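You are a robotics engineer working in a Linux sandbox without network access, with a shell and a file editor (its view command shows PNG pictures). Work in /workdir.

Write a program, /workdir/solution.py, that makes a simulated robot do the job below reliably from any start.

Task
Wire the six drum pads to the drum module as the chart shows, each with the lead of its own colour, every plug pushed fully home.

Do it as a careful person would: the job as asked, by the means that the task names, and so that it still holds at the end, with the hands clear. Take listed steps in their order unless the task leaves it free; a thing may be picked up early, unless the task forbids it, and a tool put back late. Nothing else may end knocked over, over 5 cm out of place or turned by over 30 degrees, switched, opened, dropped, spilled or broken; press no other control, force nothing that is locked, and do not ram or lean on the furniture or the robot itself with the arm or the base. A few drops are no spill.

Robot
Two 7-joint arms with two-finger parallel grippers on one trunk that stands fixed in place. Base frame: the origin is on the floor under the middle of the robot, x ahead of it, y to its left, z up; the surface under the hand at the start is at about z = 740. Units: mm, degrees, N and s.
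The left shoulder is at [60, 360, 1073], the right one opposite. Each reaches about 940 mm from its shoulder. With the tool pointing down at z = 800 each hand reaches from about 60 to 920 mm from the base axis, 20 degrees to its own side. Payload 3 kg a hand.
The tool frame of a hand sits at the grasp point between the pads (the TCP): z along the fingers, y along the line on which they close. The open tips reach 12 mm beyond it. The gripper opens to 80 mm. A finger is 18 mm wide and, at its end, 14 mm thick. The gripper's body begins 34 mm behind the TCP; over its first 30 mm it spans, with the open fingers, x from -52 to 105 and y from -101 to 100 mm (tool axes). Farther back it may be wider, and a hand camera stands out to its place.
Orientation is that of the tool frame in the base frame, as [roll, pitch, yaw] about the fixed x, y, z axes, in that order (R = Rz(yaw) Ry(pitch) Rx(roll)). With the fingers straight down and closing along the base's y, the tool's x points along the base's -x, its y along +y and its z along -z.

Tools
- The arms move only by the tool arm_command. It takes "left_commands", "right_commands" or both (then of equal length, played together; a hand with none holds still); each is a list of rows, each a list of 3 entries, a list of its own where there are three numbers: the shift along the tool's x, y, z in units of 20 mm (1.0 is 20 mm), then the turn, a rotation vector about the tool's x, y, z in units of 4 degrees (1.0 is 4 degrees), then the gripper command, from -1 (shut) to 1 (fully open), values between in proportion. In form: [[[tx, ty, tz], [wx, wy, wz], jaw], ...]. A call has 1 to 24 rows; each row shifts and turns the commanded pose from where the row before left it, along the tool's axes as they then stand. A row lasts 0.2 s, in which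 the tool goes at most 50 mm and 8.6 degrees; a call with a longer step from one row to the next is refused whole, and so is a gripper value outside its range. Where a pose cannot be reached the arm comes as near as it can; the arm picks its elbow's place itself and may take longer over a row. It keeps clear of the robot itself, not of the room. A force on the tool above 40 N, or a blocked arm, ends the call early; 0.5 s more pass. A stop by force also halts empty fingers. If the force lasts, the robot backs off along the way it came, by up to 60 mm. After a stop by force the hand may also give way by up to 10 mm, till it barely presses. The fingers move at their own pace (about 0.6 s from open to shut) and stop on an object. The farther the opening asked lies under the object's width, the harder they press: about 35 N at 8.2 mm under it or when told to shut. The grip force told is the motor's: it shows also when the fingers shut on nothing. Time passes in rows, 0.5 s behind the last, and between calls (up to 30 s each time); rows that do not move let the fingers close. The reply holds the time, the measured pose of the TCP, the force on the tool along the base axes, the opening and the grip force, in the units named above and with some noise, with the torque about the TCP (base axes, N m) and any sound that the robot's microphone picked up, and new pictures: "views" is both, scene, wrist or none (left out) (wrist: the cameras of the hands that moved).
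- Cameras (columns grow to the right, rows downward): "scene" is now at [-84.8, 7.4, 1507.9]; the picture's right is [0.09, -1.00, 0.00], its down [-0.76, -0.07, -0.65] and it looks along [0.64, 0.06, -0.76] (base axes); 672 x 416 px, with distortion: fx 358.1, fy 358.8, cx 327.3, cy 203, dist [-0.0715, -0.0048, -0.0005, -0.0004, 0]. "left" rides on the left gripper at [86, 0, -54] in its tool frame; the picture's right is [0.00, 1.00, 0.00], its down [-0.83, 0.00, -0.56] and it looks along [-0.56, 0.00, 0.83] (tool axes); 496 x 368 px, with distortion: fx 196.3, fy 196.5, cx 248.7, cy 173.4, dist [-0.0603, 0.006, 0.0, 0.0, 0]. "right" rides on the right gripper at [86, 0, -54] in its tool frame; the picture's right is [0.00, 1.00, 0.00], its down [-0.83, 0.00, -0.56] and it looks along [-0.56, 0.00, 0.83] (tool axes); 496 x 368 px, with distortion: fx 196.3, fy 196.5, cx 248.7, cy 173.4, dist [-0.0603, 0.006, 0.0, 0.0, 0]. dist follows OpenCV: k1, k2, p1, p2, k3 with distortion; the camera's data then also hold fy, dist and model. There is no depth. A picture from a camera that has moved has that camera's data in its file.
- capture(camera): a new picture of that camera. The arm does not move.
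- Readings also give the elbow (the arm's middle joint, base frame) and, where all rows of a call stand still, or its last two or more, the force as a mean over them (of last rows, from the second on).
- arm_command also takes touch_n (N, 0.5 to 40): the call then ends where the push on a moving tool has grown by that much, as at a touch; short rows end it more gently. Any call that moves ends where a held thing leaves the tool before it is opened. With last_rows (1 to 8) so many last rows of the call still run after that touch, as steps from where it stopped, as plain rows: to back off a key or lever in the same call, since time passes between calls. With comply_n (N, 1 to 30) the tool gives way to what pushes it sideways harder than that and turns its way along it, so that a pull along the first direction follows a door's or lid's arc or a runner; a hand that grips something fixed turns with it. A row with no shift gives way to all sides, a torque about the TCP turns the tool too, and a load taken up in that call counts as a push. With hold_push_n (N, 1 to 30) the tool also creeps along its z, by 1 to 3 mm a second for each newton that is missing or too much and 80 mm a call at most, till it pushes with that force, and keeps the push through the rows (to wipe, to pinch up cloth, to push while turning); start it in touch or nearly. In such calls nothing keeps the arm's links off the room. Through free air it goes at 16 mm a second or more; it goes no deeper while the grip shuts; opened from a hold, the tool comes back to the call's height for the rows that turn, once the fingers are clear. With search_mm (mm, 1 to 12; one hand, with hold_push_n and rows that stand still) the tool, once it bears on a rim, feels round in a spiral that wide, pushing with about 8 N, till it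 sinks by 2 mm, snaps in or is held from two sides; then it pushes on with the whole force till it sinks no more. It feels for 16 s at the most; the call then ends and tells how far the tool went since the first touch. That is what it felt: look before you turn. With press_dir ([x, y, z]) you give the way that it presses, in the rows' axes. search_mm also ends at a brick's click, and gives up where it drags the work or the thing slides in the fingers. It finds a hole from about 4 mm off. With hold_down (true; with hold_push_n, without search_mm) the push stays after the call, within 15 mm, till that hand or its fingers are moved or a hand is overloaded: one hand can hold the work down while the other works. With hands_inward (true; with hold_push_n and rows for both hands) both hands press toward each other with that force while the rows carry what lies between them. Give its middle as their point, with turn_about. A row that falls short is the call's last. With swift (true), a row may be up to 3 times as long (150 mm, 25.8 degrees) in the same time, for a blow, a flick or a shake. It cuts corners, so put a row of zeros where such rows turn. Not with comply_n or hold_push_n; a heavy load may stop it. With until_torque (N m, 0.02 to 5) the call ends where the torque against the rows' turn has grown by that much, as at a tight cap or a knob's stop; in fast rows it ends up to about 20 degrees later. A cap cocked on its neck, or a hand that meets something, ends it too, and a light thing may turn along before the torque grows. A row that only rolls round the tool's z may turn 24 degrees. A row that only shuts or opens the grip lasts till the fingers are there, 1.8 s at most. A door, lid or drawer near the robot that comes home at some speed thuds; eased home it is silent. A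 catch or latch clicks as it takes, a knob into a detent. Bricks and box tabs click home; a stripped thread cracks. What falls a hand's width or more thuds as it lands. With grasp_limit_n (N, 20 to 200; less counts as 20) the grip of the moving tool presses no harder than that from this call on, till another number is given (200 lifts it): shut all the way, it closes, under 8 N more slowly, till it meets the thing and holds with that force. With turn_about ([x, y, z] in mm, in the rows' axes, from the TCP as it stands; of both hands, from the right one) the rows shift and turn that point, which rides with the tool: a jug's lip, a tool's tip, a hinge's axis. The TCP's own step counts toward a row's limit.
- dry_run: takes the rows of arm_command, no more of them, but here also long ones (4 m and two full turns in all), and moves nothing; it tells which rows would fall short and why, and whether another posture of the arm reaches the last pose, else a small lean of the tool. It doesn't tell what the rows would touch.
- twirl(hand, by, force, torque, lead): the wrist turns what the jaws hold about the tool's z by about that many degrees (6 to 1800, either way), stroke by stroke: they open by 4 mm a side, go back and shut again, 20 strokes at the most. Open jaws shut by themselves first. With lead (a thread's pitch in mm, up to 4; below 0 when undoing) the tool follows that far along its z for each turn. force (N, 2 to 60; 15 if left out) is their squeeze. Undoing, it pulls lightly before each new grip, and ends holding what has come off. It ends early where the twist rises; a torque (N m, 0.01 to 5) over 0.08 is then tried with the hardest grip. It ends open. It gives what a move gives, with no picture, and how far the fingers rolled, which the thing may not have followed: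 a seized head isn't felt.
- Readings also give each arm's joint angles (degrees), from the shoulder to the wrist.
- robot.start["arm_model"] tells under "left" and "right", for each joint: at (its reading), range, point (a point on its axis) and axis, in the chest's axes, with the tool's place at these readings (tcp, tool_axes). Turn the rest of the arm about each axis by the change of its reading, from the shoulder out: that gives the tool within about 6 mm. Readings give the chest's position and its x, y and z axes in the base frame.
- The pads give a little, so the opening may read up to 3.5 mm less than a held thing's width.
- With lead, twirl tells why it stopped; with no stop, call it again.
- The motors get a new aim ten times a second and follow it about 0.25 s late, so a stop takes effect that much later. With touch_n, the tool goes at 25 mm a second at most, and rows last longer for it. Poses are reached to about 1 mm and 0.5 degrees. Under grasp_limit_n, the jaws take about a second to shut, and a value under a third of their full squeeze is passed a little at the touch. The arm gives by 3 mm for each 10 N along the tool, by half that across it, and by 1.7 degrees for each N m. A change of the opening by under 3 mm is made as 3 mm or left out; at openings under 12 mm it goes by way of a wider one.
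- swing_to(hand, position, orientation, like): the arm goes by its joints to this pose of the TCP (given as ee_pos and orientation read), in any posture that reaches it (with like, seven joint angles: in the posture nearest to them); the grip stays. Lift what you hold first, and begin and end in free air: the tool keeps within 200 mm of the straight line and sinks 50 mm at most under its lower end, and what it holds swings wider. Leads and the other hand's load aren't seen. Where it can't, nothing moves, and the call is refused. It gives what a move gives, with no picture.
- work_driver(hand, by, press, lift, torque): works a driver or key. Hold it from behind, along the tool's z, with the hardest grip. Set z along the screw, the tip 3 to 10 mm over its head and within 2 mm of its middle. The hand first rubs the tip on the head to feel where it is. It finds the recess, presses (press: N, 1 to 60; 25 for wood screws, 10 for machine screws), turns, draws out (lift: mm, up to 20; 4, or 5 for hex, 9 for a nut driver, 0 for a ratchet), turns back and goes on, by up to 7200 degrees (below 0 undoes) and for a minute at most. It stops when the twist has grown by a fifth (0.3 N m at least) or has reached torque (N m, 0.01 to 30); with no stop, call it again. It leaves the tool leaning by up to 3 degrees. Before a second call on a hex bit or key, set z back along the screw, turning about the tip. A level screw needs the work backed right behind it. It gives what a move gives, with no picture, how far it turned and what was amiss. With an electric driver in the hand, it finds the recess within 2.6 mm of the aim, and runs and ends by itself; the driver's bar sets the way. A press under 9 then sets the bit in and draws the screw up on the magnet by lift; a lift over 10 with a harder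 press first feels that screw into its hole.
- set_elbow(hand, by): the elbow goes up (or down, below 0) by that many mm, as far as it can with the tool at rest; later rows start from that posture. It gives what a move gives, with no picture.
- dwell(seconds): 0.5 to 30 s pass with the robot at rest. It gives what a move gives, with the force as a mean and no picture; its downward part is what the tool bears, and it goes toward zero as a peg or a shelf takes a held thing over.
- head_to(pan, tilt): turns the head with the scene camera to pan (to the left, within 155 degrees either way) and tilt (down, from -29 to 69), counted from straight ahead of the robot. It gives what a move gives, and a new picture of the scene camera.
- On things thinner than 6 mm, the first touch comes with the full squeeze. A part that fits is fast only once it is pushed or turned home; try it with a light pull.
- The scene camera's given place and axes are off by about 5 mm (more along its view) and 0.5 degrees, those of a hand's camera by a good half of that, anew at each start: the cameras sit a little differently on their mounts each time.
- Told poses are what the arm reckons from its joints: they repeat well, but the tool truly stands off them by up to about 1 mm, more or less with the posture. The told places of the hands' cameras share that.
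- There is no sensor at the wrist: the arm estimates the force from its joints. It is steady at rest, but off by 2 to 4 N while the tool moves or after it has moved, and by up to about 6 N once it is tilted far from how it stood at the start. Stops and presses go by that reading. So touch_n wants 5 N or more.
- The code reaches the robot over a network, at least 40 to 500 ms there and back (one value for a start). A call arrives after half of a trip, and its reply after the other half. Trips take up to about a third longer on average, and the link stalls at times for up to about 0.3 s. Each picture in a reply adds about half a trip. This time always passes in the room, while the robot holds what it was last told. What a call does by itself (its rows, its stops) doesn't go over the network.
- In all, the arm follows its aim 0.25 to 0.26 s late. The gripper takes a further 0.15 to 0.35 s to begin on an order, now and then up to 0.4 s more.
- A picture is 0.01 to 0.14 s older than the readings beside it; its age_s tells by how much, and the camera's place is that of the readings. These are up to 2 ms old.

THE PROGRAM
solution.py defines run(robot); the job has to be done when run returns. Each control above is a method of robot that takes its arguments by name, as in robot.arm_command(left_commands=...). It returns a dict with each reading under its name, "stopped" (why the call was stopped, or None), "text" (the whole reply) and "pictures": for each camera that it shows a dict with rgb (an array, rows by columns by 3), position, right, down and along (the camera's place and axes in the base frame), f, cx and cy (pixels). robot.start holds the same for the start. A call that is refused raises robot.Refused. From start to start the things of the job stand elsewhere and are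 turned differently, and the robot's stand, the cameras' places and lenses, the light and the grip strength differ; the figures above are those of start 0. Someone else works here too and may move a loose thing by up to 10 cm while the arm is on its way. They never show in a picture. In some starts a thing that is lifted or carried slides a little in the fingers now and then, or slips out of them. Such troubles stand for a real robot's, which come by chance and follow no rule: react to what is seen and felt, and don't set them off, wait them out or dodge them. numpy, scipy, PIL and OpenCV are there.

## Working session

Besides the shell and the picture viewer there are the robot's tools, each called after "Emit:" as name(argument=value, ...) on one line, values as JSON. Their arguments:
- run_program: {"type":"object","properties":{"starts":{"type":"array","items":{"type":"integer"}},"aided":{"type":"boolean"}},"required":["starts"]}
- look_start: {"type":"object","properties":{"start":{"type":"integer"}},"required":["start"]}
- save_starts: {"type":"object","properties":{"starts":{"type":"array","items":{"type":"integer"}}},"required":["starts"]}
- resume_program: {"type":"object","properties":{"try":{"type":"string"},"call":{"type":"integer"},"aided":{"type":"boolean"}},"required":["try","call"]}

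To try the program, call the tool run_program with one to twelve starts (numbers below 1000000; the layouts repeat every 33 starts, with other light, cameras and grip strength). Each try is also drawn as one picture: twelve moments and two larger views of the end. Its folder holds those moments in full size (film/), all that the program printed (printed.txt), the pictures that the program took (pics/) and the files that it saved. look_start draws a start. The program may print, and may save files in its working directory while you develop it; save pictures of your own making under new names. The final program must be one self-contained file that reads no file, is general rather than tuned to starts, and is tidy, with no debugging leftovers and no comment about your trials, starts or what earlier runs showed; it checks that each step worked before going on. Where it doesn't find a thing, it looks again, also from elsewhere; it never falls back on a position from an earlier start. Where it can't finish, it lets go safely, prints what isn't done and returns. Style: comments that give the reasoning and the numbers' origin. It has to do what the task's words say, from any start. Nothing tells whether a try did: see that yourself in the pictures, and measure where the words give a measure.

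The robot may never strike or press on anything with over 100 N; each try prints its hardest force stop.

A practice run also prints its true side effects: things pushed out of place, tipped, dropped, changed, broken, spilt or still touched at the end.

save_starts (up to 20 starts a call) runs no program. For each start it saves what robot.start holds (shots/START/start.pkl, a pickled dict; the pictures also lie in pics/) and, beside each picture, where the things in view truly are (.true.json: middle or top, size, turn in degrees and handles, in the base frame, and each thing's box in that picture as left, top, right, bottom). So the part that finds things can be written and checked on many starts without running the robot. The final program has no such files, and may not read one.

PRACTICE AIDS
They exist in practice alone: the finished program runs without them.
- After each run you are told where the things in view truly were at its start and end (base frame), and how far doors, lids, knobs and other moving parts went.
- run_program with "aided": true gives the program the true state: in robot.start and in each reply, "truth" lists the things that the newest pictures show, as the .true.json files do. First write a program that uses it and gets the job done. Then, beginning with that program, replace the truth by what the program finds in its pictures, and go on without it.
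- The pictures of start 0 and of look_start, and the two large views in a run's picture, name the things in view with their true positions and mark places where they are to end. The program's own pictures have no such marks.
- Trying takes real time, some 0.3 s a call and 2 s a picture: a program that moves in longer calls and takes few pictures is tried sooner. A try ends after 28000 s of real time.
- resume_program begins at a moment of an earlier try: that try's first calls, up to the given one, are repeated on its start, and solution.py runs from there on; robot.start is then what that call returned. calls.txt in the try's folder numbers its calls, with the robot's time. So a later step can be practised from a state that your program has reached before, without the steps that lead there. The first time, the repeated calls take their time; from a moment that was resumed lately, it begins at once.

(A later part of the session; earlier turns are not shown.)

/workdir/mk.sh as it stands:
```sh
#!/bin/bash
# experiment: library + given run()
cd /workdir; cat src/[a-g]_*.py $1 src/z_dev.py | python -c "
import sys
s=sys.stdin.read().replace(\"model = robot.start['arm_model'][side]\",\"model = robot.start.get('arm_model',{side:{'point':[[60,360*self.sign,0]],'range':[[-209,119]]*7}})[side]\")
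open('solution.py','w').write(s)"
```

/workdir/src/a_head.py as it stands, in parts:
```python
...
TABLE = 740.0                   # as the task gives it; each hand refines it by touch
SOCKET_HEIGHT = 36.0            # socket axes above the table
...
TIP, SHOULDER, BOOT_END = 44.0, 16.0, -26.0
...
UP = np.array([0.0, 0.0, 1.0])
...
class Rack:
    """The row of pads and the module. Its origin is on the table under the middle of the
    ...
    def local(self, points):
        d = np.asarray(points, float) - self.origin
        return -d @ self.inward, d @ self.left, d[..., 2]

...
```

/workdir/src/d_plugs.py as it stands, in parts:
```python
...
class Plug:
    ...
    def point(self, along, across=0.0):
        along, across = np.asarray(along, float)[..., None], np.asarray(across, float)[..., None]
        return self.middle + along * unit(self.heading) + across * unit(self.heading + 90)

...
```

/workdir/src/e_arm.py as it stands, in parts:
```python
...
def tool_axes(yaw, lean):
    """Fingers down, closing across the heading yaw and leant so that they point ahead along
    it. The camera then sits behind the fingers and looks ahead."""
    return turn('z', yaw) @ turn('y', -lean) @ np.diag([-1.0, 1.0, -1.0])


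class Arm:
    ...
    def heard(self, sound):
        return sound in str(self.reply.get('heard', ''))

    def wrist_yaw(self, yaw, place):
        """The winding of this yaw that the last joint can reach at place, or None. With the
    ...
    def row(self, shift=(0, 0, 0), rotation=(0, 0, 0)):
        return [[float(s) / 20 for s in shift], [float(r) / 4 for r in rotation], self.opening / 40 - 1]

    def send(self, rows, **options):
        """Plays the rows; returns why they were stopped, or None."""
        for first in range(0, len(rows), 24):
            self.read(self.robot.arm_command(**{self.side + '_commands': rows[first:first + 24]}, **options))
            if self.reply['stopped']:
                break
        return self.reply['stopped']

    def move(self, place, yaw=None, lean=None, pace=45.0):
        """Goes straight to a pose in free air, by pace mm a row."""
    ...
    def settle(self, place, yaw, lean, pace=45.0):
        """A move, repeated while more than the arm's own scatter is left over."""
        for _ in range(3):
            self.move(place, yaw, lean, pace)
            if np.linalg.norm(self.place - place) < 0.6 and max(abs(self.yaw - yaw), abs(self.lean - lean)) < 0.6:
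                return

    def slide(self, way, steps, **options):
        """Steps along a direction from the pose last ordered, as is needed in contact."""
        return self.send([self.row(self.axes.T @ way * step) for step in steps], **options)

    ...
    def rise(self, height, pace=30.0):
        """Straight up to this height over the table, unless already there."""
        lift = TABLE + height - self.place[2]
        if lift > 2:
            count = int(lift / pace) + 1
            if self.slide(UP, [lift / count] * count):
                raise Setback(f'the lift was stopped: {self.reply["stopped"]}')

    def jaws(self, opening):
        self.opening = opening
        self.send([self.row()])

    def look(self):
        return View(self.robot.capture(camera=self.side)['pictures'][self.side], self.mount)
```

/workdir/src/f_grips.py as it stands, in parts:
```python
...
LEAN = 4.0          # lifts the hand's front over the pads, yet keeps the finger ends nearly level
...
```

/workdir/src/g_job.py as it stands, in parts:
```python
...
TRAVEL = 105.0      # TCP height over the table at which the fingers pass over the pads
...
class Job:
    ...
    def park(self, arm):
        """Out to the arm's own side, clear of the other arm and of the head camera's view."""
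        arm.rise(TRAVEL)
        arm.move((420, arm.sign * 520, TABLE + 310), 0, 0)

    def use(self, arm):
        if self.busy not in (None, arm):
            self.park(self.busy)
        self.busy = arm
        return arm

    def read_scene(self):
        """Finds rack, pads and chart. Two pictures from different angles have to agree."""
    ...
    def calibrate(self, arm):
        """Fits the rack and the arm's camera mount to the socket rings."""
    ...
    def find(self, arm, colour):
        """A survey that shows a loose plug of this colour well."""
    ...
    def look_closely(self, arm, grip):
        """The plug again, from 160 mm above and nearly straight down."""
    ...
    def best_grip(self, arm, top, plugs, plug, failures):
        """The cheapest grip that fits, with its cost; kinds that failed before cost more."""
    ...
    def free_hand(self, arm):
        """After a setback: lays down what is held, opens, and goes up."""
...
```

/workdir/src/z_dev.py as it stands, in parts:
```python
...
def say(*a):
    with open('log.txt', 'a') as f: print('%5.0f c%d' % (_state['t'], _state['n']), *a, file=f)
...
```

```bash
cd /workdir && cat src/d_plugs.py src/c_rings.py
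```

```text
# ---------------------------------------------------------------- plugs and cables

FINGER_ROW = 223                # a hand camera's rows from here on may show its own fingers


def patch(along, across):
    """Points 1 mm apart over a rectangle in a plug's own axes, mirrored to both sides."""
    a, b = np.meshgrid(np.arange(along[0], along[1] + 0.01), np.arange(across[0], across[1] + 0.01))
    return np.stack([np.tile(a.ravel(), 2), np.concatenate([b.ravel(), -b.ravel()])], 1)


# What a plug looks like from above, as areas in its own axes. The barrel is judged by its
# outer strips, which a mere cable doesn't fill; the black boot and the cable behind it tell
# the rear from the bare pin.
AREAS = {'barrel': patch((-15, 15), (2.5, 6.5)), 'flanks': patch((-15, 15), (7.5, 10.5)),
         'ahead': patch((17, 21), (0.5, 6.5)), 'behind': patch((-21, -17), (0.5, 6.5)),
         'boot': patch((-24, -17), (0.5, 2.5)), 'by boot': patch((-25, -19), (6.0, 8.0)),
         'cable': patch((-37, -28), (0.5, 1.5)), 'by cable': patch((-37, -28), (5.0, 7.0))}
AREA_POINTS = np.vstack(list(AREAS.values()))


def weights(**parts):
    """Weights on AREA_POINTS that sum the named areas' means with the given factors."""
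    return np.concatenate([np.full(len(area), parts.get(name.replace(' ', '_'), 0.0) / len(area))
                           for name, area in AREAS.items()])


BARREL_LOOK = weights(barrel=1.0, flanks=-0.6, ahead=-0.2, behind=-0.2)     # on the lead's colour
CABLE_LOOK = weights(cable=1.0, by_cable=-1.0)                              # likewise
BOOT_LOOK = weights(boot=1.0, by_boot=-0.5, cable=-0.3, by_cable=-0.3, ahead=-0.2)      # on black


class Plug:
    """A plug on the table: the middle of its barrel and the heading of its pin."""

    def __init__(self, colour, middle, heading, score=1.0):
        self.colour, self.middle, self.heading, self.score = colour, np.array(middle, float), wrap(heading), score

    def point(self, along, across=0.0):
        along, across = np.asarray(along, float)[..., None], np.asarray(across, float)[..., None]
        return self.middle + along * unit(self.heading) + across * unit(self.heading + 90)

    def height_at(self, points, margin):
        """How high the plug, widened by margin, stands over the table at these points."""
        along, across = ((points - self.middle) @ unit(self.heading + turned) for turned in (0, 90))
        radius = np.where(np.abs(along) < SHOULDER + margin, BARREL_R, PIN_R + 0.5)
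        within = (along > BOOT_END - margin) & (along < TIP + margin) & (np.abs(across) < radius + margin)
        return within * (BARREL_R + radius)


class TopView:
    """A hand picture unrolled onto the level of the plugs' axes, 1 mm a pixel, rows along
    the base's x and columns along its y."""

    def __init__(self, view, rack, middle, half_depth, half_width, level=BARREL_R):
        self.eye, self.table = view.place, rack.origin[2]
        self.corner = np.array([middle[0] - half_depth, middle[1] - half_width, self.table + level])
        grid = lattice(self.corner, (0, 1, 0), (1, 0, 0), 2 * half_width + 1, 2 * half_depth + 1)
        colours, seen = view.sample(grid)
        self.seen = seen & (view.project(grid)[..., 1] < FINGER_ROW) & (rack.local(grid)[0] > 3)
        # Most of what is seen is table: it gives the white point and, locally, the light.
        grey = np.median(colours[self.seen], axis=0) if self.seen.any() else np.ones(3)
        balanced = np.where(self.seen[..., None], colours / np.maximum(grey, 1.0), 1.0)
        light = cv2.medianBlur(np.uint8(np.clip(100 * balanced.mean(axis=2), 20, 255)), 61) / 100.0
        balanced = balanced / light[..., None]
        self.tint = tints(balanced)
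        coloured = np.clip(sum(self.tint.values()), 0, 1)
        least, most = balanced.min(axis=2), balanced.max(axis=2)
        # White plastic is at least 5 % brighter than the table and has a shadow beside it.
        self.tint['white'] = np.float32((ramp(least, 1.0, 1.17) - 0.4 * ramp(most, 1.0, 0.75)) * (1 - coloured))
        self.black = np.float32(ramp(most, 0.62, 0.32))
        ridge = cv2.morphologyEx(cv2.GaussianBlur(least, (0, 0), 0.8), cv2.MORPH_TOPHAT, np.ones((9, 9)))
        self.cable = np.float32(np.maximum(ramp(coloured, 0.3, 0.7), ramp(ridge, 0.08, 0.16) * ramp(least, 1.0, 1.08)))
        self.balanced = balanced

    def index(self, points):
        """Row and column at which points of any height show."""
        sight = np.asarray(points) - self.eye
        on_level = self.eye + sight * (self.corner[2] - self.eye[2]) / sight[..., 2:]
        return np.moveaxis((on_level - self.corner)[..., :2], -1, 0)

    def read(self, image, points, outside=0.0):
        return ndimage.map_coordinates(image, self.index(points), order=1, cval=outside)

    def likeness(self, plug):
        """0 to about 1. Barrel, boot and cable multiply, so no one of them passes alone."""
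        points = plug.point(*AREA_POINTS.T)
        tint, black = self.read(self.tint[plug.colour], points), self.read(self.black, points)
        return float(max(BARREL_LOOK @ tint, 0) * (0.45 + 0.6 * BOOT_LOOK @ black) * (0.75 + 0.3 * CABLE_LOOK @ tint))

    def refine(self, plug):
        """The best-fitting plug near this one, by ever finer steps."""
        best = Plug(plug.colour, plug.middle, plug.heading, self.likeness(plug))
        for step in (1.6, 0.8, 0.4, 0.2):
            for _ in range(6):
                trials = [Plug(best.colour, best.point(a * step, b * step), best.heading + 3 * c * step)
                          for a, b, c in np.vstack([np.eye(3), -np.eye(3)])]
                for trial in trials:
                    trial.score = self.likeness(trial)
                top = max(trials, key=lambda trial: trial.score)
                if top.score <= best.score:
                    break
                best = top
        return best

    def plugs(self, least=0.3):
        """All plugs in view, the surest first. A coarse search over headings at 2 mm a pixel
        gives the candidates."""
        def halve(image):
            return cv2.GaussianBlur(image, (0, 0), 0.8)[::2, ::2].copy()

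        black, tint = halve(self.black), {name: halve(self.tint[name]) for name in COLOURS}
        scores = {name: [] for name in COLOURS}
        headings = np.arange(0, 360, 10)
        for heading in headings:
            cells = tuple(np.rint(Plug(None, (0, 0, 0), heading).point(*AREA_POINTS.T)[:, :2].T / 2).astype(int) + 20)
            kernels = np.zeros((2, 41, 41), np.float32)
            np.add.at(kernels[0], cells, BARREL_LOOK + 0.2 * CABLE_LOOK)
            np.add.at(kernels[1], cells, 0.4 * BOOT_LOOK)
            boot = cv2.filter2D(black, -1, kernels[1], borderType=cv2.BORDER_CONSTANT)
            for name in COLOURS:
                scores[name].append(boot + cv2.filter2D(tint[name], -1, kernels[0], borderType=cv2.BORDER_CONSTANT))
        found = []
        for name in COLOURS:
            stack = np.array(scores[name])
            top = stack.max(axis=0)
            peaks = np.argwhere((top == ndimage.maximum_filter(top, 7)) & (top > 0.45))
            for r, c in sorted(peaks, key=lambda peak: -top[tuple(peak)])[:6]:
                found.append(self.refine(Plug(name, self.corner + (2 * r, 2 * c, 0), headings[stack[:, r, c].argmax()])))
        kept = []
        for plug in sorted(found, key=lambda plug: -plug.score):
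            # No two plugs share a barrel or a boot.
            if plug.score > least and all(np.linalg.norm(plug.point([0, -20]) - other.point([0, -20]), axis=1).min() > 8
                                          for other in kept):
                kept.append(plug)
        return kept


# ---------------------------------------------------------------- socket rings

def peak_offset(before, at, after):
    """Top of the parabola through three neighbouring samples."""
    bend = before - 2 * at + after
    return 0.5 * (before - after) / bend if bend < 0 else 0.0


def find_rings(view, rack, doubt):
    """Pixels of the grey socket rings, as {place: pixel}. The picture is unrolled onto the
    front face, where every ring is the same circle (19 mm, with an 8 mm hole). doubt is how
    far the rack may stand from where it is thought to be."""
    half_width, half_height, size = 450, 55, 12
    grid = lattice(rack.point(0, half_width, SOCKET_HEIGHT + half_height), -rack.left, -UP,
                   2 * half_width + 1, 2 * half_height + 1)
    colours, seen = view.sample(grid)
    radius = np.hypot(*np.mgrid[-size:size + 1, -size:size + 1])
    ring = cv2.GaussianBlur(((radius > 4) & (radius < 9.5)).astype(np.float32), (0, 0), 0.8)
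    match = np.pad(cv2.matchTemplate(colours.min(axis=2), ring, cv2.TM_CCOEFF_NORMED), size)
    match[~ndimage.binary_erosion(seen, iterations=size)] = 0
    # First the shift of the whole rack is voted on, which keeps digits and neighbours out.
    # A ring that stands off the assumed face shows where its line of sight meets that face.
    before, aside = np.mgrid[-doubt:doubt + 1, -doubt:doubt + 1].reshape(2, -1, 1)
    eye_before, eye_along, eye_height = rack.local(view.place)
    stretch = eye_before / (eye_before - before)
    rows = half_height + (eye_height - SOCKET_HEIGHT) * (stretch - 1) + np.zeros(len(SOCKET_PLACES))
    columns = half_width - eye_along - (np.array(SOCKET_PLACES) + aside - eye_along) * stretch
    sure = ndimage.gaussian_filter(ndimage.maximum_filter(np.maximum(match - 0.5, 0), 5), 1.5)
    best = ndimage.map_coordinates(sure, [rows, columns], order=1).sum(axis=1).argmax()
    found = {}
    for place, r, c in zip(SOCKET_PLACES, np.rint(rows[best]).astype(int), np.rint(columns[best]).astype(int)):
        near = match[max(r - 5, 0):r + 6, max(c - 5, 0):c + 6]
        if near.shape != (11, 11):
            continue
        i, j = np.unravel_index(near.argmax(), near.shape)
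        if near[i, j] < 0.72 or min(i, j) == 0 or max(i, j) == 10:
            continue
        drop = r + i - 5 + peak_offset(*near[i - 1:i + 2, j]) - half_height
        along = half_width - (c + j - 5 + peak_offset(*near[i, j - 1:j + 2]))
        found[place] = view.project(rack.point(0, along, SOCKET_HEIGHT - drop))
    return found


def fit_rack(sightings, rack, mount):
    """Rack and camera mount that best explain the rings of (view, rings) pairs. Views with
    the hand turned and leant in different ways tell the two apart. Returns them with the
    typical miss in pixels."""
    def misses(x):
        trial = Rack(*x[:4])
        out = []
        for view, rings in sightings:
            view.set_mount(x[4:])
            out.append((view.project(trial.socket(list(rings))) - list(rings.values())).ravel())
        return np.concatenate(out)

    def cost(x):
        # The task puts a hand camera within about 3 mm and 0.3 degrees of its told pose.
        return np.concatenate([misses(x) / 0.4, x[4:7] / 3.0, x[7:] / 0.3, [(x[2] - TABLE) / 3.0]])

    x = least_squares(cost, [*rack.origin, rack.yaw, *mount], loss='soft_l1', f_scale=1.5).x
    return Rack(*x[:4]), x[4:], float(np.median(np.abs(misses(x))))
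```

```bash
cd /workdir && cat runs/012_start0/log.txt | cut -c1-220 | head -120; ls runs/012_start0 runs/012_start0/film
```

```text
   29 c17 right rack [619.6  84.5 739.9] -0.0816517998672824 [ 0.5  2.  -4.3  0.  -0.3 -0.1] 0.07368647204407353
   49 c33 left rack [619.6  85.9 740.8] 0.06820428345246018 [-0.7  2.8  2.9  0.  -0.2 -0.1] 0.07866367909849714
   57 c38 blue -280.0 attempt 0 [(array([  78., -154.]), 77, 0.7, np.float64(5.4)), (array([  37., -163.]), 78, 0.6, np.float64(5.8))]
   61 c40 close [  36.  -162.2] 77 0.85 ends turned -90.0 lean 16.0 tips 8.0 0.0 0.0 cost 5.8
   61 c40 spot [125. -50.   7.] 74.91834820013271 cost 4.2
   69 c44 touch True early -0.4 [1.8, -0.5, 1.6]
   71 c46 gap 31.0
   83 c53 blue -280.0 attempt 1 [(array([124., -53.]), 81, 0.71, np.float64(0.2)), (array([  67., -105.]), 50, 0.68, np.float64(6.0))]
   86 c55 close [  66.3 -104.7] 49 0.88 ends turned -83.0 lean 8.0 tips 9.3 0.0 0.0 cost 6.0
   86 c55 spot [165. -40.   7.] 44.91834820013272 cost 4.0
   95 c59 touch False early -0.5 [-2.1, -0.7, 5.6]
   96 c60 STOPPED stopped in row 1 (right hand): the force on the tool passed its limit at 40 N (the readings are from after the stop); the commanded pose is now the measured one
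   96 c60 gap 41.5
   96 c60 SETBACK blue lead: the fingers closed to 42 mm, which is not the barrel
  100 c64 blue -280.0 attempt 2 [(array([125., -56.]), 82, 0.72, np.float64(0.2)), (array([  67., -106.]), 50, 0.69, np.float64(9.0))]
  104 c66 close [  66.7 -105.5] 50 0.87 ends turned -83.0 lean 8.0 tips 9.3 0.0 0.0 cost 9.0
  104 c66 spot [165. -40.   7.] 44.91834820013272 cost 4.0
  112 c69 touch True early 0.0 [-0.5, 1.7, 1.4]
  114 c71 gap 31.0
  126 c78 blue -280.0 attempt 3 [(array([167., -33.]), 73, 0.76, np.float64(2.0)), (array([135., -47.]), 66, 0.68, np.float64(2.0))]
  131 c80 close [134.1 -45.8] 66 0.86 sides turned 0.0 lean 4.0 tips 0.6 -4.0 -2.5 cost 3.8
  139 c85 touch False early -0.5 [2.1, 0.3, 3.1]
  141 c87 gap 13.3
  153 c94 STOPPED stopped in row 4 (right hand): it sank and bears again, or is held from two sides; the commanded pose is now the measured one
  153 c94 pushed None off [-8.2  0.2  0.2] stopped in row 4 (right hand): it sank and bears again, or is held from two sides; the commanded pose is now the measured one gap 13.3
  155 c96 SETBACK blue lead: the plug did not snap home
  167 c103 blue -280.0 attempt 4 [(array([291.,  12.]), 125, 0.81, np.float64(3.4))]
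  172 c105 SETBACK blue lead: the blue plug is no longer there
  188 c113 SETBACK blue lead: no loose blue plug is in sight
  203 c121 SETBACK blue lead: no loose blue plug is in sight
  218 c129 SETBACK blue lead: no loose blue plug is in sight
  233 c137 SETBACK blue lead: no loose blue plug is in sight
  248 c145 SETBACK blue lead: no loose blue plug is in sight
  262 c153 SETBACK blue lead: no loose blue plug is in sight
  277 c161 SETBACK blue lead: no loose blue plug is in sight
  292 c169 SETBACK blue lead: no loose blue plug is in sight
  306 c177 SETBACK blue lead: no loose blue plug is in sight
  322 c185 SETBACK blue lead: no loose blue plug is in sight
  333 c191 blue -90.0 attempt 7 [(array([293., -41.]), 20, 0.32, np.float64(3.9))]
  336 c193 SETBACK blue lead: the blue plug is no longer there
  343 c196 red 390.0 attempt 0 [(array([82., 38.]), -91, 0.83, np.float64(5.4)), (array([41., 37.]), -92, 0.68, np.float64(5.4))]
  347 c198 close [40.7 37.9] -92 0.89 ends turned 90.0 lean 8.0 tips 9.3 0.0 0.0 cost 5.4
  347 c198 spot [120.  70.   7.] -89.93179571654754 cost 3.8
  354 c201 touch False early -1.6 [-0.9, -1.4, 5.5]
  356 c202 gap 31.0
  366 c209 red 390.0 attempt 1 [(array([125.,  63.]), -108, 0.87, np.float64(0.3)), (array([83., 38.]), -92, 0.82, np.float64(5.4))]
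  370 c211 close [82.1 39.9] -92 0.91 ends turned 90.0 lean 8.0 tips 9.3 0.0 0.0 cost 5.4
  370 c211 spot [115.  -0.   7.] -89.93179571654754 cost 3.7
  378 c215 touch False early -1.3 [-0.9, 0.7, 5.5]
  379 c216 gap 31.0
  389 c223 red 390.0 attempt 2 [(array([150.,  15.]), -106, 0.86, np.float64(0.8)), (array([116.,  -1.]), -93, 0.85, np.float64(0.9))]
  395 c225 close [116.8  -0.2] -94 0.88 sides turned 0.0 lean 4.0 tips 0.6 -4.0 2.5 cost 1.3
  401 c228 touch False early -1.8 [-0.9, -1.2, 4.4]
  403 c230 gap 13.0
  415 c236 STOPPED stopped in row 4 (left hand): it sank and bears again, or is held from two sides; the commanded pose is now the measured one
  415 c236 pushed None off [-7.1 -0.9 -0.3] stopped in row 4 (left hand): it sank and bears again, or is held from two sides; the commanded pose is now the measured one gap 13.0
  417 c238 SETBACK red lead: the plug did not snap home
  430 c245 red 390.0 attempt 3 [(array([100., 204.]), -82, 0.71, np.float64(5.4))]
  434 c247 close [100.1 203.7] -81 0.86 ends turned 90.0 lean 8.0 tips 9.3 0.0 0.0 cost 5.4
  434 c247 spot [170. 250.   7.] -74.93179571654754 cost 3.6
  441 c250 touch False early -1.6 [-0.7, -0.3, 4.2]
  442 c251 gap 31.0
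  453 c258 red 390.0 attempt 4 [(array([175., 246.]), -95, 0.71, np.float64(3.7)), (array([119., 412.]), -32, 0.32, np.float64(5.1))]
  457 c260 close [114.6 409.6] -22 0.64 sides turned 0.0 lean 4.0 tips 4.8 -4.0 0.0 cost 4.4
  465 c265 touch False early -0.2 [-0.7, -1.6, 1.9]
  466 c266 gap 13.3
  478 c274 STOPPED stopped in row 4 (left hand): it sank and bears again, or is held from two sides; the commanded pose is now the measured one
  478 c274 pushed None off [-20.2  -0.9   3.4] stopped in row 4 (left hand): it sank and bears again, or is held from two sides; the commanded pose is now the measured one gap 13.3
  480 c276 SETBACK red lead: the plug did not snap home
  492 c283 red 390.0 attempt 5 [(array([177., 238.]), -79, 0.71, np.float64(5.4)), (array([119., 393.]), -12, 0.46, np.float64(5.6))]
  497 c285 close [119. 394.] -1 0.59 ends turned 90.0 lean 8.0 tips 9.3 0.0 0.0 cost 5.7
  497 c285 spot [125. 370.   7.] 0.06820428345246018 cost 1.7
  504 c288 touch True early 0.8 [-2.4, -0.6, 2.8]
  506 c290 gap 31.0
  518 c297 red 390.0 attempt 6 [(array([179., 237.]), -78, 0.72, np.float64(5.4)), (array([127., 374.]), -15, 0.43, np.float64(5.6))]
  523 c299 close [125.3 376.3] -8 0.65 sides turned 0.0 lean 4.0 tips 0.6 0.0 0.0 cost 5.2
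  531 c302 touch True early -1.7 [-0.4, -1.9, 0.7]
  533 c304 gap 13.0
  548 c312 STOPPED stopped in row 4 (left hand): it sank and bears again, or is held from two sides; the commanded pose is now the measured one
  548 c312 pushed None off [-10.7  -0.7  -2.6] stopped in row 4 (left hand): it sank and bears again, or is held from two sides; the commanded pose is now the measured one gap 13.0
  550 c314 SETBACK red lead: the plug did not snap home
  562 c321 red 390.0 attempt 7 [(array([179., 235.]), -81, 0.71, np.float64(5.4)), (array([120., 393.]), -12, 0.41, np.float64(5.6))]
  567 c323 close [119.8 393.3] -1 0.61 ends turned 90.0 lean 8.0 tips 9.3 0.0 0.0 cost 5.7
  567 c323 spot [125. 360.   7.] 0.06820428345246018 cost 1.9
  575 c327 touch True early -0.6 [-1.4, -0.8, 1.5]
  578 c329 gap 31.0
  590 c336 red 54.0 attempt 0 [(array([181., 234.]), -79, 0.73, np.float64(3.6)), (array([126., 364.]), -16, 0.43, np.float64(3.9))]
  594 c338 close [123.6 364.9] -9 0.7 sides turned 0.0 lean 4.0 tips 4.8 -4.0 0.0 cost 3.5
  602 c342 touch False early 0.0 [0.0, -1.7, 0.5]
  603 c343 gap 12.8
  614 c349 STOPPED stopped in row 4 (left hand): it sank and bears again, or is held from two sides; the commanded pose is now the measured one
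  614 c349 pushed None off [-11.4  -1.3  -0.8] stopped in row 4 (left hand): it sank and bears again, or is held from two sides; the commanded pose is now the measured one gap 13.0
  616 c351 SETBACK red lead: the plug did not snap home
  628 c358 red 54.0 attempt 1 [(array([199., 214.]), 146, 0.78, np.float64(5.6)), (array([121.,  52.]), 2, 0.6, np.float64(1.8))]
  631 c360 close [120.1  52.4] 0 0.79 sides turned 0.0 lean 4.0 tips 0.6 0.0 0.0 cost 1.0
  638 c363 touch True early -1.8 [-0.6, -0.7, 1.6]
  640 c365 gap 13.3
  653 c373 STOPPED stopped in row 4 (left hand): it sank and bears again, or is held from two sides; the commanded pose is now the measured one
  653 c373 pushed snap off [ 0.8 -0.5 -0.9] stopped in row 4 (left hand): it sank and bears again, or is held from two sides; the commanded pose is now the measured one gap 13.3
  662 c378 orange -390.0 attempt 0 [(array([ 172., -124.]), 78, 0.5, np.float64(5.4))]
  667 c380 close [ 171.7 -120.1] 80 0.8 sides turned 0.0 lean 4.0 tips 0.6 -4.0 0.0 cost 0.2
  674 c384 touch True early -0.6 [0.9, 0.8, 0.4]
  676 c386 gap 13.3
  689 c392 STOPPED stopped in row 4 (right hand): it sank and bears again, or is held from two sides; the commanded pose is now the measured one
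  689 c392 pushed snap off [1.  0.3 0.2] stopped in row 4 (right hand): it sank and bears again, or is held from two sides; the commanded pose is now the measured one gap 13.3
  694 c396 orange -54.0 attempt 0 [(array([ 137., -179.]), 74, 0.69, np.float64(0.2))]
  699 c398 close [ 136.3 -176.6] 75 0.82 sides turned 0.0 lean 4.0 tips 0.6 -4.0 0.0 cost 0.2
  705 c401 touch True early -0.5 [0.5, 2.1, -0.8]
  707 c403 gap 13.3
  720 c410 STOPPED stopped in row 4 (right hand): it sank and bears again, or is held from two sides; the commanded pose is now the measured one
  720 c410 pushed snap off [1.5 0.2 0.2] stopped in row 4 (right hand): it sank and bears again, or is held from two sides; the commanded pose is now the measured one gap 13.3
  729 c415 green 170.0 attempt 0 [(array([134.,  90.]), -131, 0.83, np.float64(5.5)), (array([166.,  93.]), -122, 0.82, np.float64(5.5))]
  732 c417 close [133.8  90.6] -132 0.93 ends turned 90.0 lean 8.0 tips 9.3 0.0 0.0 cost 5.5
  732 c417 spot [175. 145.   7.] -104.93179571654754 cost 2.8
  740 c420 touch True early -1.4 [-1.6, -1.2, 0.0]
  741 c422 STOPPED stopped in row 1 (left hand): the force on the tool passed its limit at 40 N (the readings are from after the stop); the commanded pose is now the measured one
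  741 c422 gap 31.0
  752 c429 green 170.0 attempt 1 [(array([174., 144.]), -112, 0.55, np.float64(6.8)), (array([158., 145.]), -108, 0.4, np.float64(6.4))]
  756 c431 close [157.4 144.8] -107 0.55 ends turned 118.0 lean 8.0 tips 9.3 0.0 -3.0 cost 19.6
  756 c431 spot [145.  95.   7.] -104.93179571654754 cost 2.0
runs/012_start0:
calls.log
calls.txt
film
film.png
log.txt
pics
printed.txt
solution.py

runs/012_start0/film:
00_0s.png
01_40s.png
02_81s.png
03_131s.png
04_207s.png
05_326s.png
06_449s.png
07_624s.png
08_776s.png
09_968s.png
10_1131s.png
11_1389s.png
```

View /workdir/start0/pics/000_scene.png

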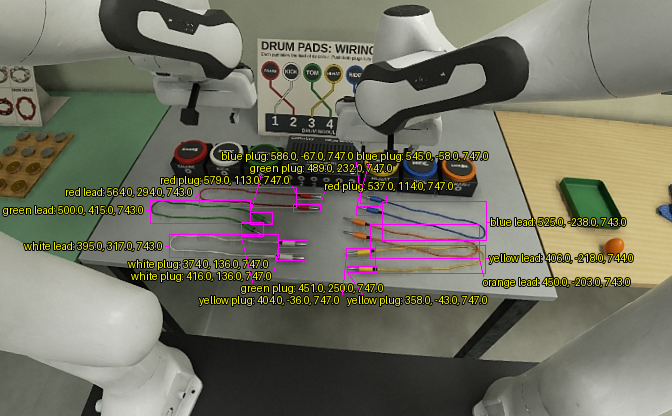

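View /workdir/runs/012_start0/film.png

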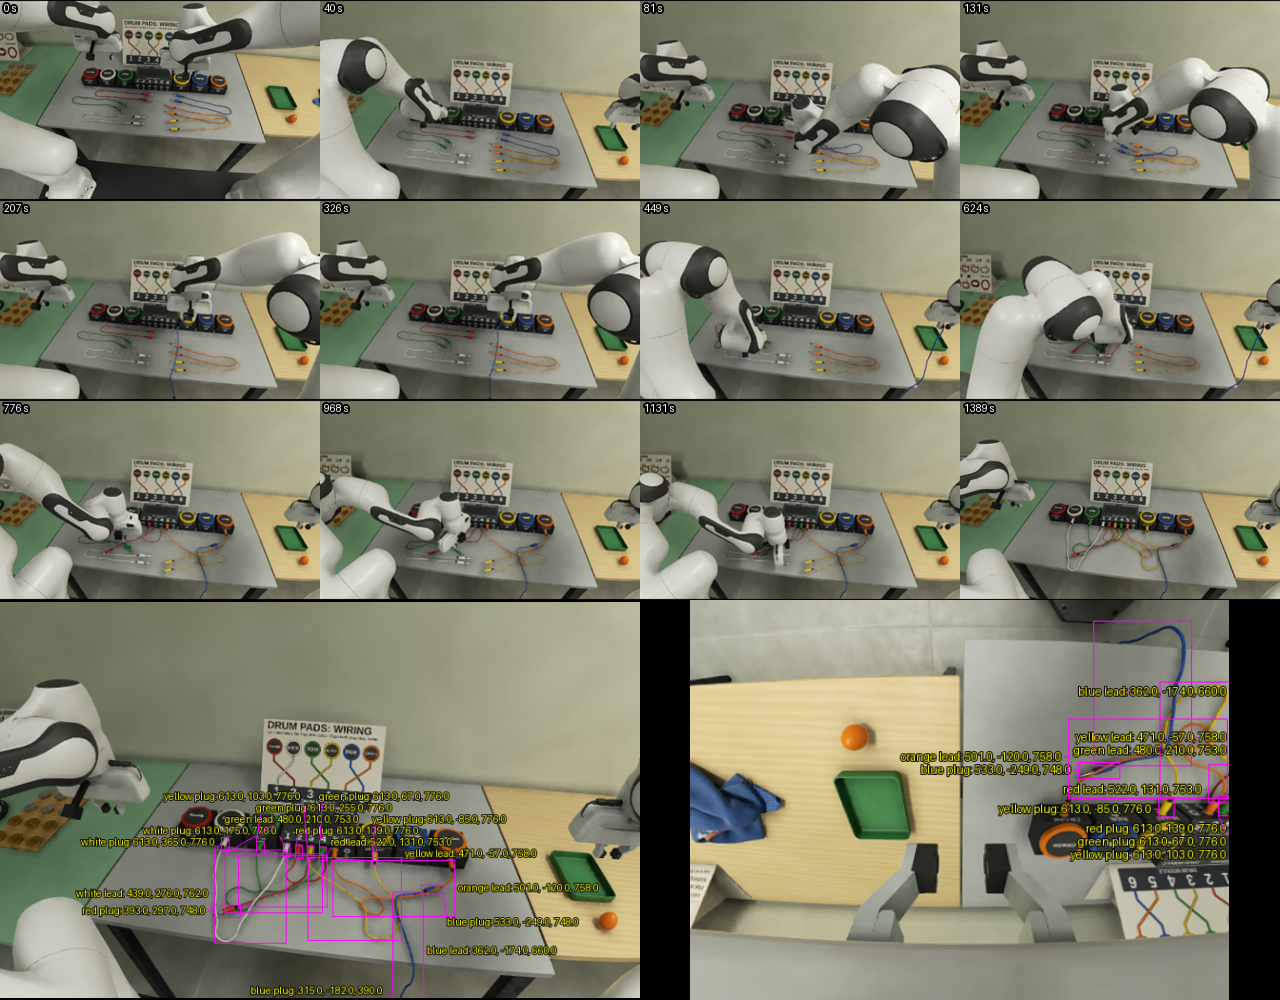

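```bash
cd /workdir && cat dev.py sh.py t9.py; ls runs; ls shots | head -50 | tr '\n' ' '; ls shots/0 shots/0/pics; cat runs/012_start0/printed.txt | cut -c1-600 | head
```

```text
import pickle,glob,json,sys,time
for f in sorted(glob.glob('/workdir/src/[a-f]_*.py')): exec(compile(open(f).read(),f,'exec'))
S12=[0,5,7,12,13,15,20,24,25,29,30,32]
def log11(s): return pickle.load(open(f'/workdir/runs/011_start{s}/log.pkl','rb'))
np.set_printoptions(precision=2,suppress=True,linewidth=200)
import sys,glob,cv2,numpy as np,os
def pics(d):
    calls=[int(l.split()[0]) for l in open(d+'/calls.txt') if l.split()[3] in('capture','head_to')]
    F=[f for f in sorted(glob.glob(d+'/pics/*.png'),key=lambda f:int(os.path.basename(f).split('_')[0])) if not os.path.basename(f).startswith('000')]
    return list(zip(calls[len(calls)-len(F):] if len(F)<len(calls) else calls,F))
if __name__=='__main__':
  ims=[]; sc=1
  for arg in sys.argv[1:]:
    if ':' not in arg: sc=float(arg); continue
    run,rng=arg.split(':'); d=glob.glob('runs/'+run)[0]
    for part in rng.split(','):
      a,b=(part.split('-')*2)[:2]
      for n,f in pics(d):
        if int(a)<=n<=int(b):
            im=cv2.imread(f); im=im[::-1,::-1][48:] if 'scene' not in f else im[30:350,90:586]
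            im=cv2.resize(im,None,fx=sc,fy=sc,interpolation=cv2.INTER_AREA); cv2.putText(im,run.split('start')[-1]+':'+str(n),(5,20),0,0.6,(0,0,255),2); ims.append(im)
  k=min(int(3/sc+0.01),len(ims))
  while len(ims)%k: ims.append(ims[0]*0)
  cv2.imwrite('v/a.png', np.vstack([np.hstack(ims[i:i+k]) for i in range(0,len(ims),k)])); print(len(ims))
from dev import *
for f in ['src/g_job.py']: exec(compile(open(f).read(),f,'exec'))
def say(*a): print('    ',*a)
C=pickle.load(open('cal11.pkl','rb'))
class R: start=pickle.load(open('shots/0/start.pkl','rb'))
for s in S12:
    L=log11(s); job=Job(R); txt=''
    for arm,i,cols in zip(job.arms,(1,7),(('red','green'),('blue','orange'))):
        o,yaw,arm.mount=C[s,arm.side]; arm.rack=Rack(*o,yaw); v=View(L[i]['pictures'][arm.side],arm.mount)
        top=TopView(v,arm.rack,arm.rack.point(160,arm.sign*130,0),170,360); P=job.loose_plugs(top,arm.rack)
        for p in sorted(P,key=lambda p:(p.colour,-p.middle[0])):
            if p.colour in cols:
                t=time.time(); c,g=job.best_grip(arm,top,P,p,[])
                txt+=' | %s %.0f,%.0f,%.0f %s'%(p.colour[0],*arm.rack.local(p.middle)[:2],p.heading,'NONE' if g is None else '%s%+.0f L%.0f c%.1f'%(g.kind[0],g.turned,g.lean,c))
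                if s==12 and g and not g.plugs_in:
                    t=time.time(); job.free_spot(arm,top,P,g,arm.sign*300); print('%.1fs'%(time.time()-t))
    print(s,txt)
002_start1
005_start0
006_start0
007_start0
008_start0
009_start0
010_start0
011_start0
011_start12
011_start13
011_start15
011_start20
011_start24
011_start25
011_start29
011_start30
011_start32
011_start5
011_start7
012_start0
012_start12
012_start20
013_start0
0 1 10 11 12 13 14 15 16 17 18 19 2 20 21 22 23 24 25 26 27 28 29 3 30 31 32 33 34 4 5 6 7 8 9 shots/0:
pics
start.pkl

shots/0/pics:
000_left.json
000_left.png
000_left.true.json
000_right.json
000_right.png
000_right.true.json
000_scene.json
000_scene.png
000_scene.true.json
```

```bash
cd /workdir && cat > exB.py <<'EOF'

def run(robot):
    job = Job(robot)
    job.read_scene()
    for arm, colour, places in ((job.arms[1], 'blue', (-280.0, -90.0)), (job.arms[0], 'red', (390.0, 54.0))):
      job.calibrate(job.use(arm))
      rack = arm.rack
      for place in places:
       try:
        wide, all_plugs, own = job.find(arm, colour)
        plug = min(own, key=lambda p: rack.local(p.middle)[0])
        fails = [('sides', True), ('sides', False)] * 5
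        cost, grip = job.best_grip(arm, wide, all_plugs, plug, fails)
        top, plugs, plug = job.look_closely(arm, grip)
        cost, grip = job.best_grip(arm, top, plugs, plug, fails)
        say('close', np.round(rack.local(plug.middle)[:2], 1), round(plug.heading), grip.kind, grip.turned, grip.lean, grip.across, cost)
        yaw = arm.wrist_yaw(grip.yaw, grip.place)
        arm.opening = 42.0
        arm.move([*grip.place[:2], TABLE + TRAVEL - 15], yaw, grip.lean)
        arm.settle(grip.place + 14 * UP, yaw, grip.lean, pace=20)
        t = arm.slide(-UP, [3, 3] + [1.0] * 15, touch_n=5)
        say('touch', t, arm.place[2] - grip.place[2], arm.reply[arm.side + '_wrist_force'])
        arm.slide(UP, [0.5]); arm.jaws(20.0)
        say('gap', arm.gap, arm.place[2] - grip.place[2], arm.reply[arm.side + '_wrist_force'])
        middle = arm.axes.T @ (plug.middle - arm.place); middle[1] = 0
        say('middle', middle)
        arm.look()
        yaw = rack.yaw + 90 * np.sign(grip.turned)
        axes = tool_axes(yaw, grip.lean)
        home = rack.point(SHOULDER, place, SOCKET_HEIGHT) - axes @ middle
        ready = home - 34 * rack.inward
        arm.rise(85, pace=12)
        arm.move([*(ready - 10 * rack.inward)[:2], arm.place[2]], yaw, grip.lean, pace=20)
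        arm.settle(ready, yaw, grip.lean, pace=10)
        say('ready', arm.place - ready, arm.yaw, arm.lean, arm.gap, arm.reply[arm.side + '_joint angles'])
        arm.look()
        for k in range(12):
            t = arm.slide(rack.inward, ([2, 2, 1] if k == 0 else [0.75, 0.75]) + [0, 0], touch_n=8)
            say('in', np.round(arm.place - home + 28 * rack.inward, 1), arm.reply[arm.side + '_wrist_force'], arm.gap, t and t[:60])
            if t: break
        arm.look()
        arm.slide(-rack.inward, [0.5])
        arm.opening = 35.0
        arm.send([arm.row()])
        say('open', np.round(arm.place - home + 28 * rack.inward, 1), arm.reply[arm.side + '_wrist_force'], arm.gap)
        arm.look()
        arm.slide(UP, [2] * 4 + [10] * 2)
        arm.look()
        arm.rise(TRAVEL)
        arm.opening = 26.0
        there = rack.point(SHOULDER + 17 + 4, place, SOCKET_HEIGHT + 4)
        arm.move([*there[:2], TABLE + TRAVEL], rack.yaw, LEAN)
        arm.look()
        arm.settle(there, rack.yaw, LEAN, pace=12)
        arm.look()
        arm.jaws(0.0)
        say('regrip', arm.gap, arm.reply[arm.side + '_wrist_force'])
        arm.look()
        if arm.gap > 11:
            t = arm.slide(rack.inward, [1.25] * 22, touch_n=22)
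            say('push', arm.place - there, arm.reply[arm.side + '_wrist_force'], arm.reply.get('heard'), t)
            if arm.heard('snap'): job.seated.add(place)
            arm.slide(-rack.inward, [2.0])
        arm.jaws(24.0)
        arm.rise(TRAVEL, pace=15)
        arm.look()
       except Setback as e:
        say('SETBACK', e); job.free_hand(arm)
    job.park(arm)
EOF
./mk.sh exB.py
```

```text
(no output)
```

Emit:
run_program(starts=[0])

```text
start 0: the program ran to its end; ended at 86 s after 65 calls; force stops 0; side effects: none; picture: runs/014_start0/film.png
truly, at the start (base frame, mm): red lead middle [564.0, 294.0, 743.0]; red plug middle [537.0, 114.0, 747.0], turned 158.0 degrees; red plug middle [579.0, 113.0, 747.0], turned 171.0 degrees; white lead middle [395.0, 317.0, 743.0]; white plug middle [374.0, 136.0, 747.0], turned 7.0 degrees; white plug middle [416.0, 136.0, 747.0], turned 175.0 degrees; green lead middle [500.0, 415.0, 743.0]; green plug middle [451.0, 250.0, 747.0], turned -24.0 degrees; green plug middle [489.0, 232.0, 747.0], turned 151.0 degrees; yellow lead middle [406.0, -218.0, 744.0]; yellow plug middle [358.0, -43.0, 747.0], turned 174.0 degrees; yellow plug middle [404.0, -36.0, 747.0], turned 14.0 degrees; blue lead middle [525.0, -238.0, 743.0]; blue plug middle [545.0, -58.0, 747.0], turned -6.0 degrees; blue plug middle [586.0, -67.0, 747.0], turned 164.0 degrees; orange lead middle [450.0, -203.0, 743.0]
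truly, at the end (base frame, mm): red lead middle [564.0, 294.0, 743.0]; red plug middle [537.0, 114.0, 747.0], turned 158.0 degrees; red plug middle [579.0, 113.0, 747.0], turned 171.0 degrees; white lead middle [395.0, 317.0, 743.0]; white plug middle [374.0, 136.0, 747.0], turned 7.0 degrees; white plug middle [416.0, 136.0, 747.0], turned 175.0 degrees; green lead middle [500.0, 415.0, 743.0]; green plug middle [451.0, 250.0, 747.0], turned -24.0 degrees; green plug middle [489.0, 232.0, 747.0], turned 151.0 degrees; yellow lead middle [406.0, -218.0, 744.0]; yellow plug middle [358.0, -43.0, 747.0], turned 174.0 degrees; yellow plug middle [404.0, -36.0, 747.0], turned 14.0 degrees; blue lead middle [493.0, -272.0, 747.0]; blue plug middle [539.0, -89.0, 747.0], turned -6.0 degrees; blue plug middle [591.0, -194.0, 773.0], turned 55.0 degrees; orange lead middle [449.0, -203.0, 743.0]
CRASH
```

```bash
cd /workdir; cut -c1-250 runs/014_start0/log.txt; python sh.py '014_start0:20-70' 1
```

```text
   27 c17 right rack [619.6  84.4 740.4] -0.07846823163154172 [ 0.5  2.4 -4.8  0.  -0.3 -0.1] 0.07039028845186124
   32 c21 close [  35.4 -161.9] 76 ends -90.0 16.0 0.0 5.8408
   39 c24 touch stopped in row 14 (right hand): the force on the tool changed by as much as was asked; the commanded pose now lies on the row's line, as far along as the tool got -0.4191226139163291 [0.3, 0.4, 1.1]
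   41 c26 gap 30.7 0.0808773860836709 [-0.7, -0.4, 0.7]
   41 c26 middle [-0.1  0.  16.3]
   47 c30 ready [-0.1 -0.4 -0.3] -90.5537841667734 15.600174288272056 30.7 [60.8, 36.5, -37.7, 124.2, 13.8, 34.1, 106.0]
   49 c32 in [-1.  -0.1 -0.4] [0.6, 0.2, 1.0] 30.7 None
   50 c33 in [-0.2  0.2 -0.3] [0.9, 0.0, 1.2] 30.7 None
   52 c34 in [ 1.5 -0.5 -0.6] [-1.8, -1.2, -0.1] 30.7 None
   53 c35 in [ 3.5 -0.7 -0.6] [0.8, -1.6, -1.0] 30.7 None
   54 c36 in [ 4.8 -0.6 -0.7] [1.2, 0.0, 0.3] 30.7 None
   56 c37 in [ 5.2 -0.9 -0.5] [-0.5, 0.4, -1.2] 30.7 None
   57 c38 in [ 6.6 -0.8 -0.5] [-0.3, 1.0, -0.9] 30.7 None
   58 c39 in [ 8.6 -0.7 -0.9] [-0.9, 0.0, 1.7] 30.7 None
   60 c40 in [ 8.8 -0.8 -0.7] [-6.2, 0.2, 2.0] 30.7 None
   61 c41 in [ 8.8 -0.8 -0.8] [-9.4, 0.0, 2.5] 30.7 None
   63 c42 in [ 8.9 -0.8 -0.9] [-12.8, -0.8, 3.6] 30.7 None
   64 c43 in [ 8.8 -0.8 -1. ] [-1.4, 0.2, 1.1] 30.7 stopped in row 4 (right hand): the force on the tool changed
   66 c46 open [8.2 0.2 0.6] [-2.6, 2.4, 5.5] 34.2
   78 c57 regrip 13.0 [-1.0, -0.5, -1.1]
   80 c59 push [1.  0.6 0.3] [-0.4, -1.2, -0.8] None stopped in row 8 (right hand): the force on the tool changed by as much as was asked; the commanded pose now lies on the row's line, as far along as the tool got
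   86 c65 CRASH Traceback (most recent call last):
  File "solution.py", line 1006, in run
    try: _run(_Spy(robot))
         ~~~~^^^^^^^^^^^^^
  File "solution.py", line 927, in run
    top, plugs, plug = job.look_closely(arm, grip)
                       ~~~~~~~~~~~~~~~~^^^^^^^^^^^
  File "solution.py", line 718, in look_closely
    plug = grip.plug
           ^^^^^^^^^
AttributeError: 'NoneType' object has no attribute 'plug'

12
```

View /workdir/v/a.png

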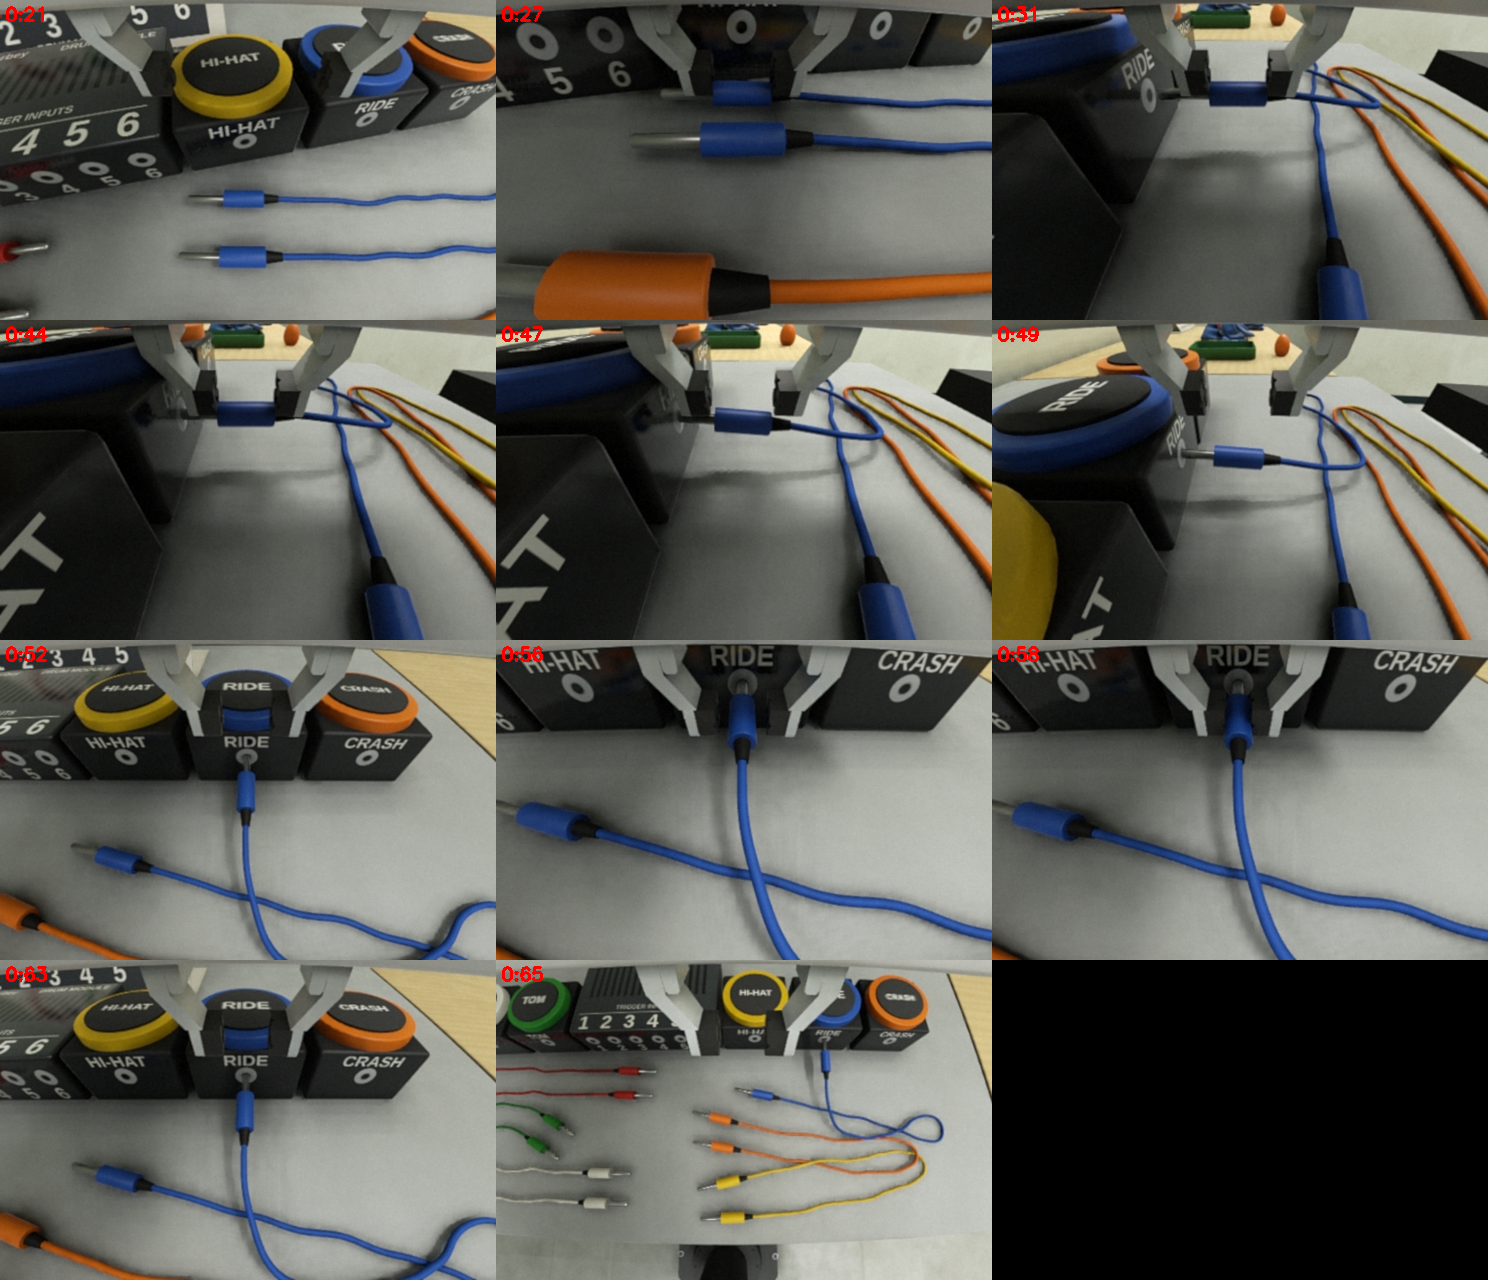

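```bash
cd /workdir && cat > exC.py <<'EOF'

def run(robot):
    job = Job(robot)
    arm = job.arms[1]; rack = arm.rack = Rack(619.6, 84.4, 740.4, -0.078); arm.mount = np.array([0.5, 2.4, -4.8, 0, -0.3, -0.1])
    arm.opening = 26.0
    place = -280.0
    F = lambda: np.array(arm.reply[arm.side + '_wrist_force'])
    T = lambda: np.round(arm.reply[arm.side + '_torque'], 2).tolist()
    there = rack.point(SHOULDER + 21.5 + 4, place, SOCKET_HEIGHT + 2)
    def P(): return arm.place - there
    for name, up, mode in (('up3.5', 3.5, 'plain'), ('up2', 2, 'plain'), ('up5.5', 5.5, 'plain'), ('comply', 0, 'comply'), ('search', 0, 'search'), ('hold3.5', 3.5, 'hold'), ('comply3.5', 3.5, 'comply')):
        arm.settle(there, rack.yaw, LEAN, pace=12)
        arm.look()
        arm.jaws(0.0)
        say('==', name, 'regrip', arm.gap, F())
        if arm.gap < 11: break
        if up: arm.slide(UP, [up / 2] * 2 + [0, 0]); say('  raised', P(), F(), T())
        if mode == 'plain':
            for k in range(7):
                t = arm.slide(rack.inward, [1.0] * 4 + [0, 0], touch_n=22)
                say('  push', P(), F(), T(), arm.reply.get('heard'), bool(t))
                if t or arm.heard('snap') or F()[0] < -22: break
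        else:
            opt = dict(comply_n=3) if mode == 'comply' else dict(search_mm=4) if mode == 'search' else {}
            for k in range(3):
                t = arm.send([arm.row()] * 8, hold_push_n=18, press_dir=(arm.axes.T @ rack.inward).tolist(), **opt)
                say('  push', P(), '%.1f %.1f' % (arm.yaw, arm.lean), F(), T(), arm.reply.get('heard'), t and t[30:80])
                if arm.heard('snap'): break
        back = P()[0] - 0.5
        if back > 0:
            arm.slide(-rack.inward, [back / 8] * 8 + [0, 0])
            say('  back', P(), F(), arm.reply.get('heard'), arm.gap)
            arm.slide(-rack.inward, [P()[0] - 0.5, 0])
        arm.jaws(26.0)
EOF
./mk.sh exC.py
```

```text
(no output)
```

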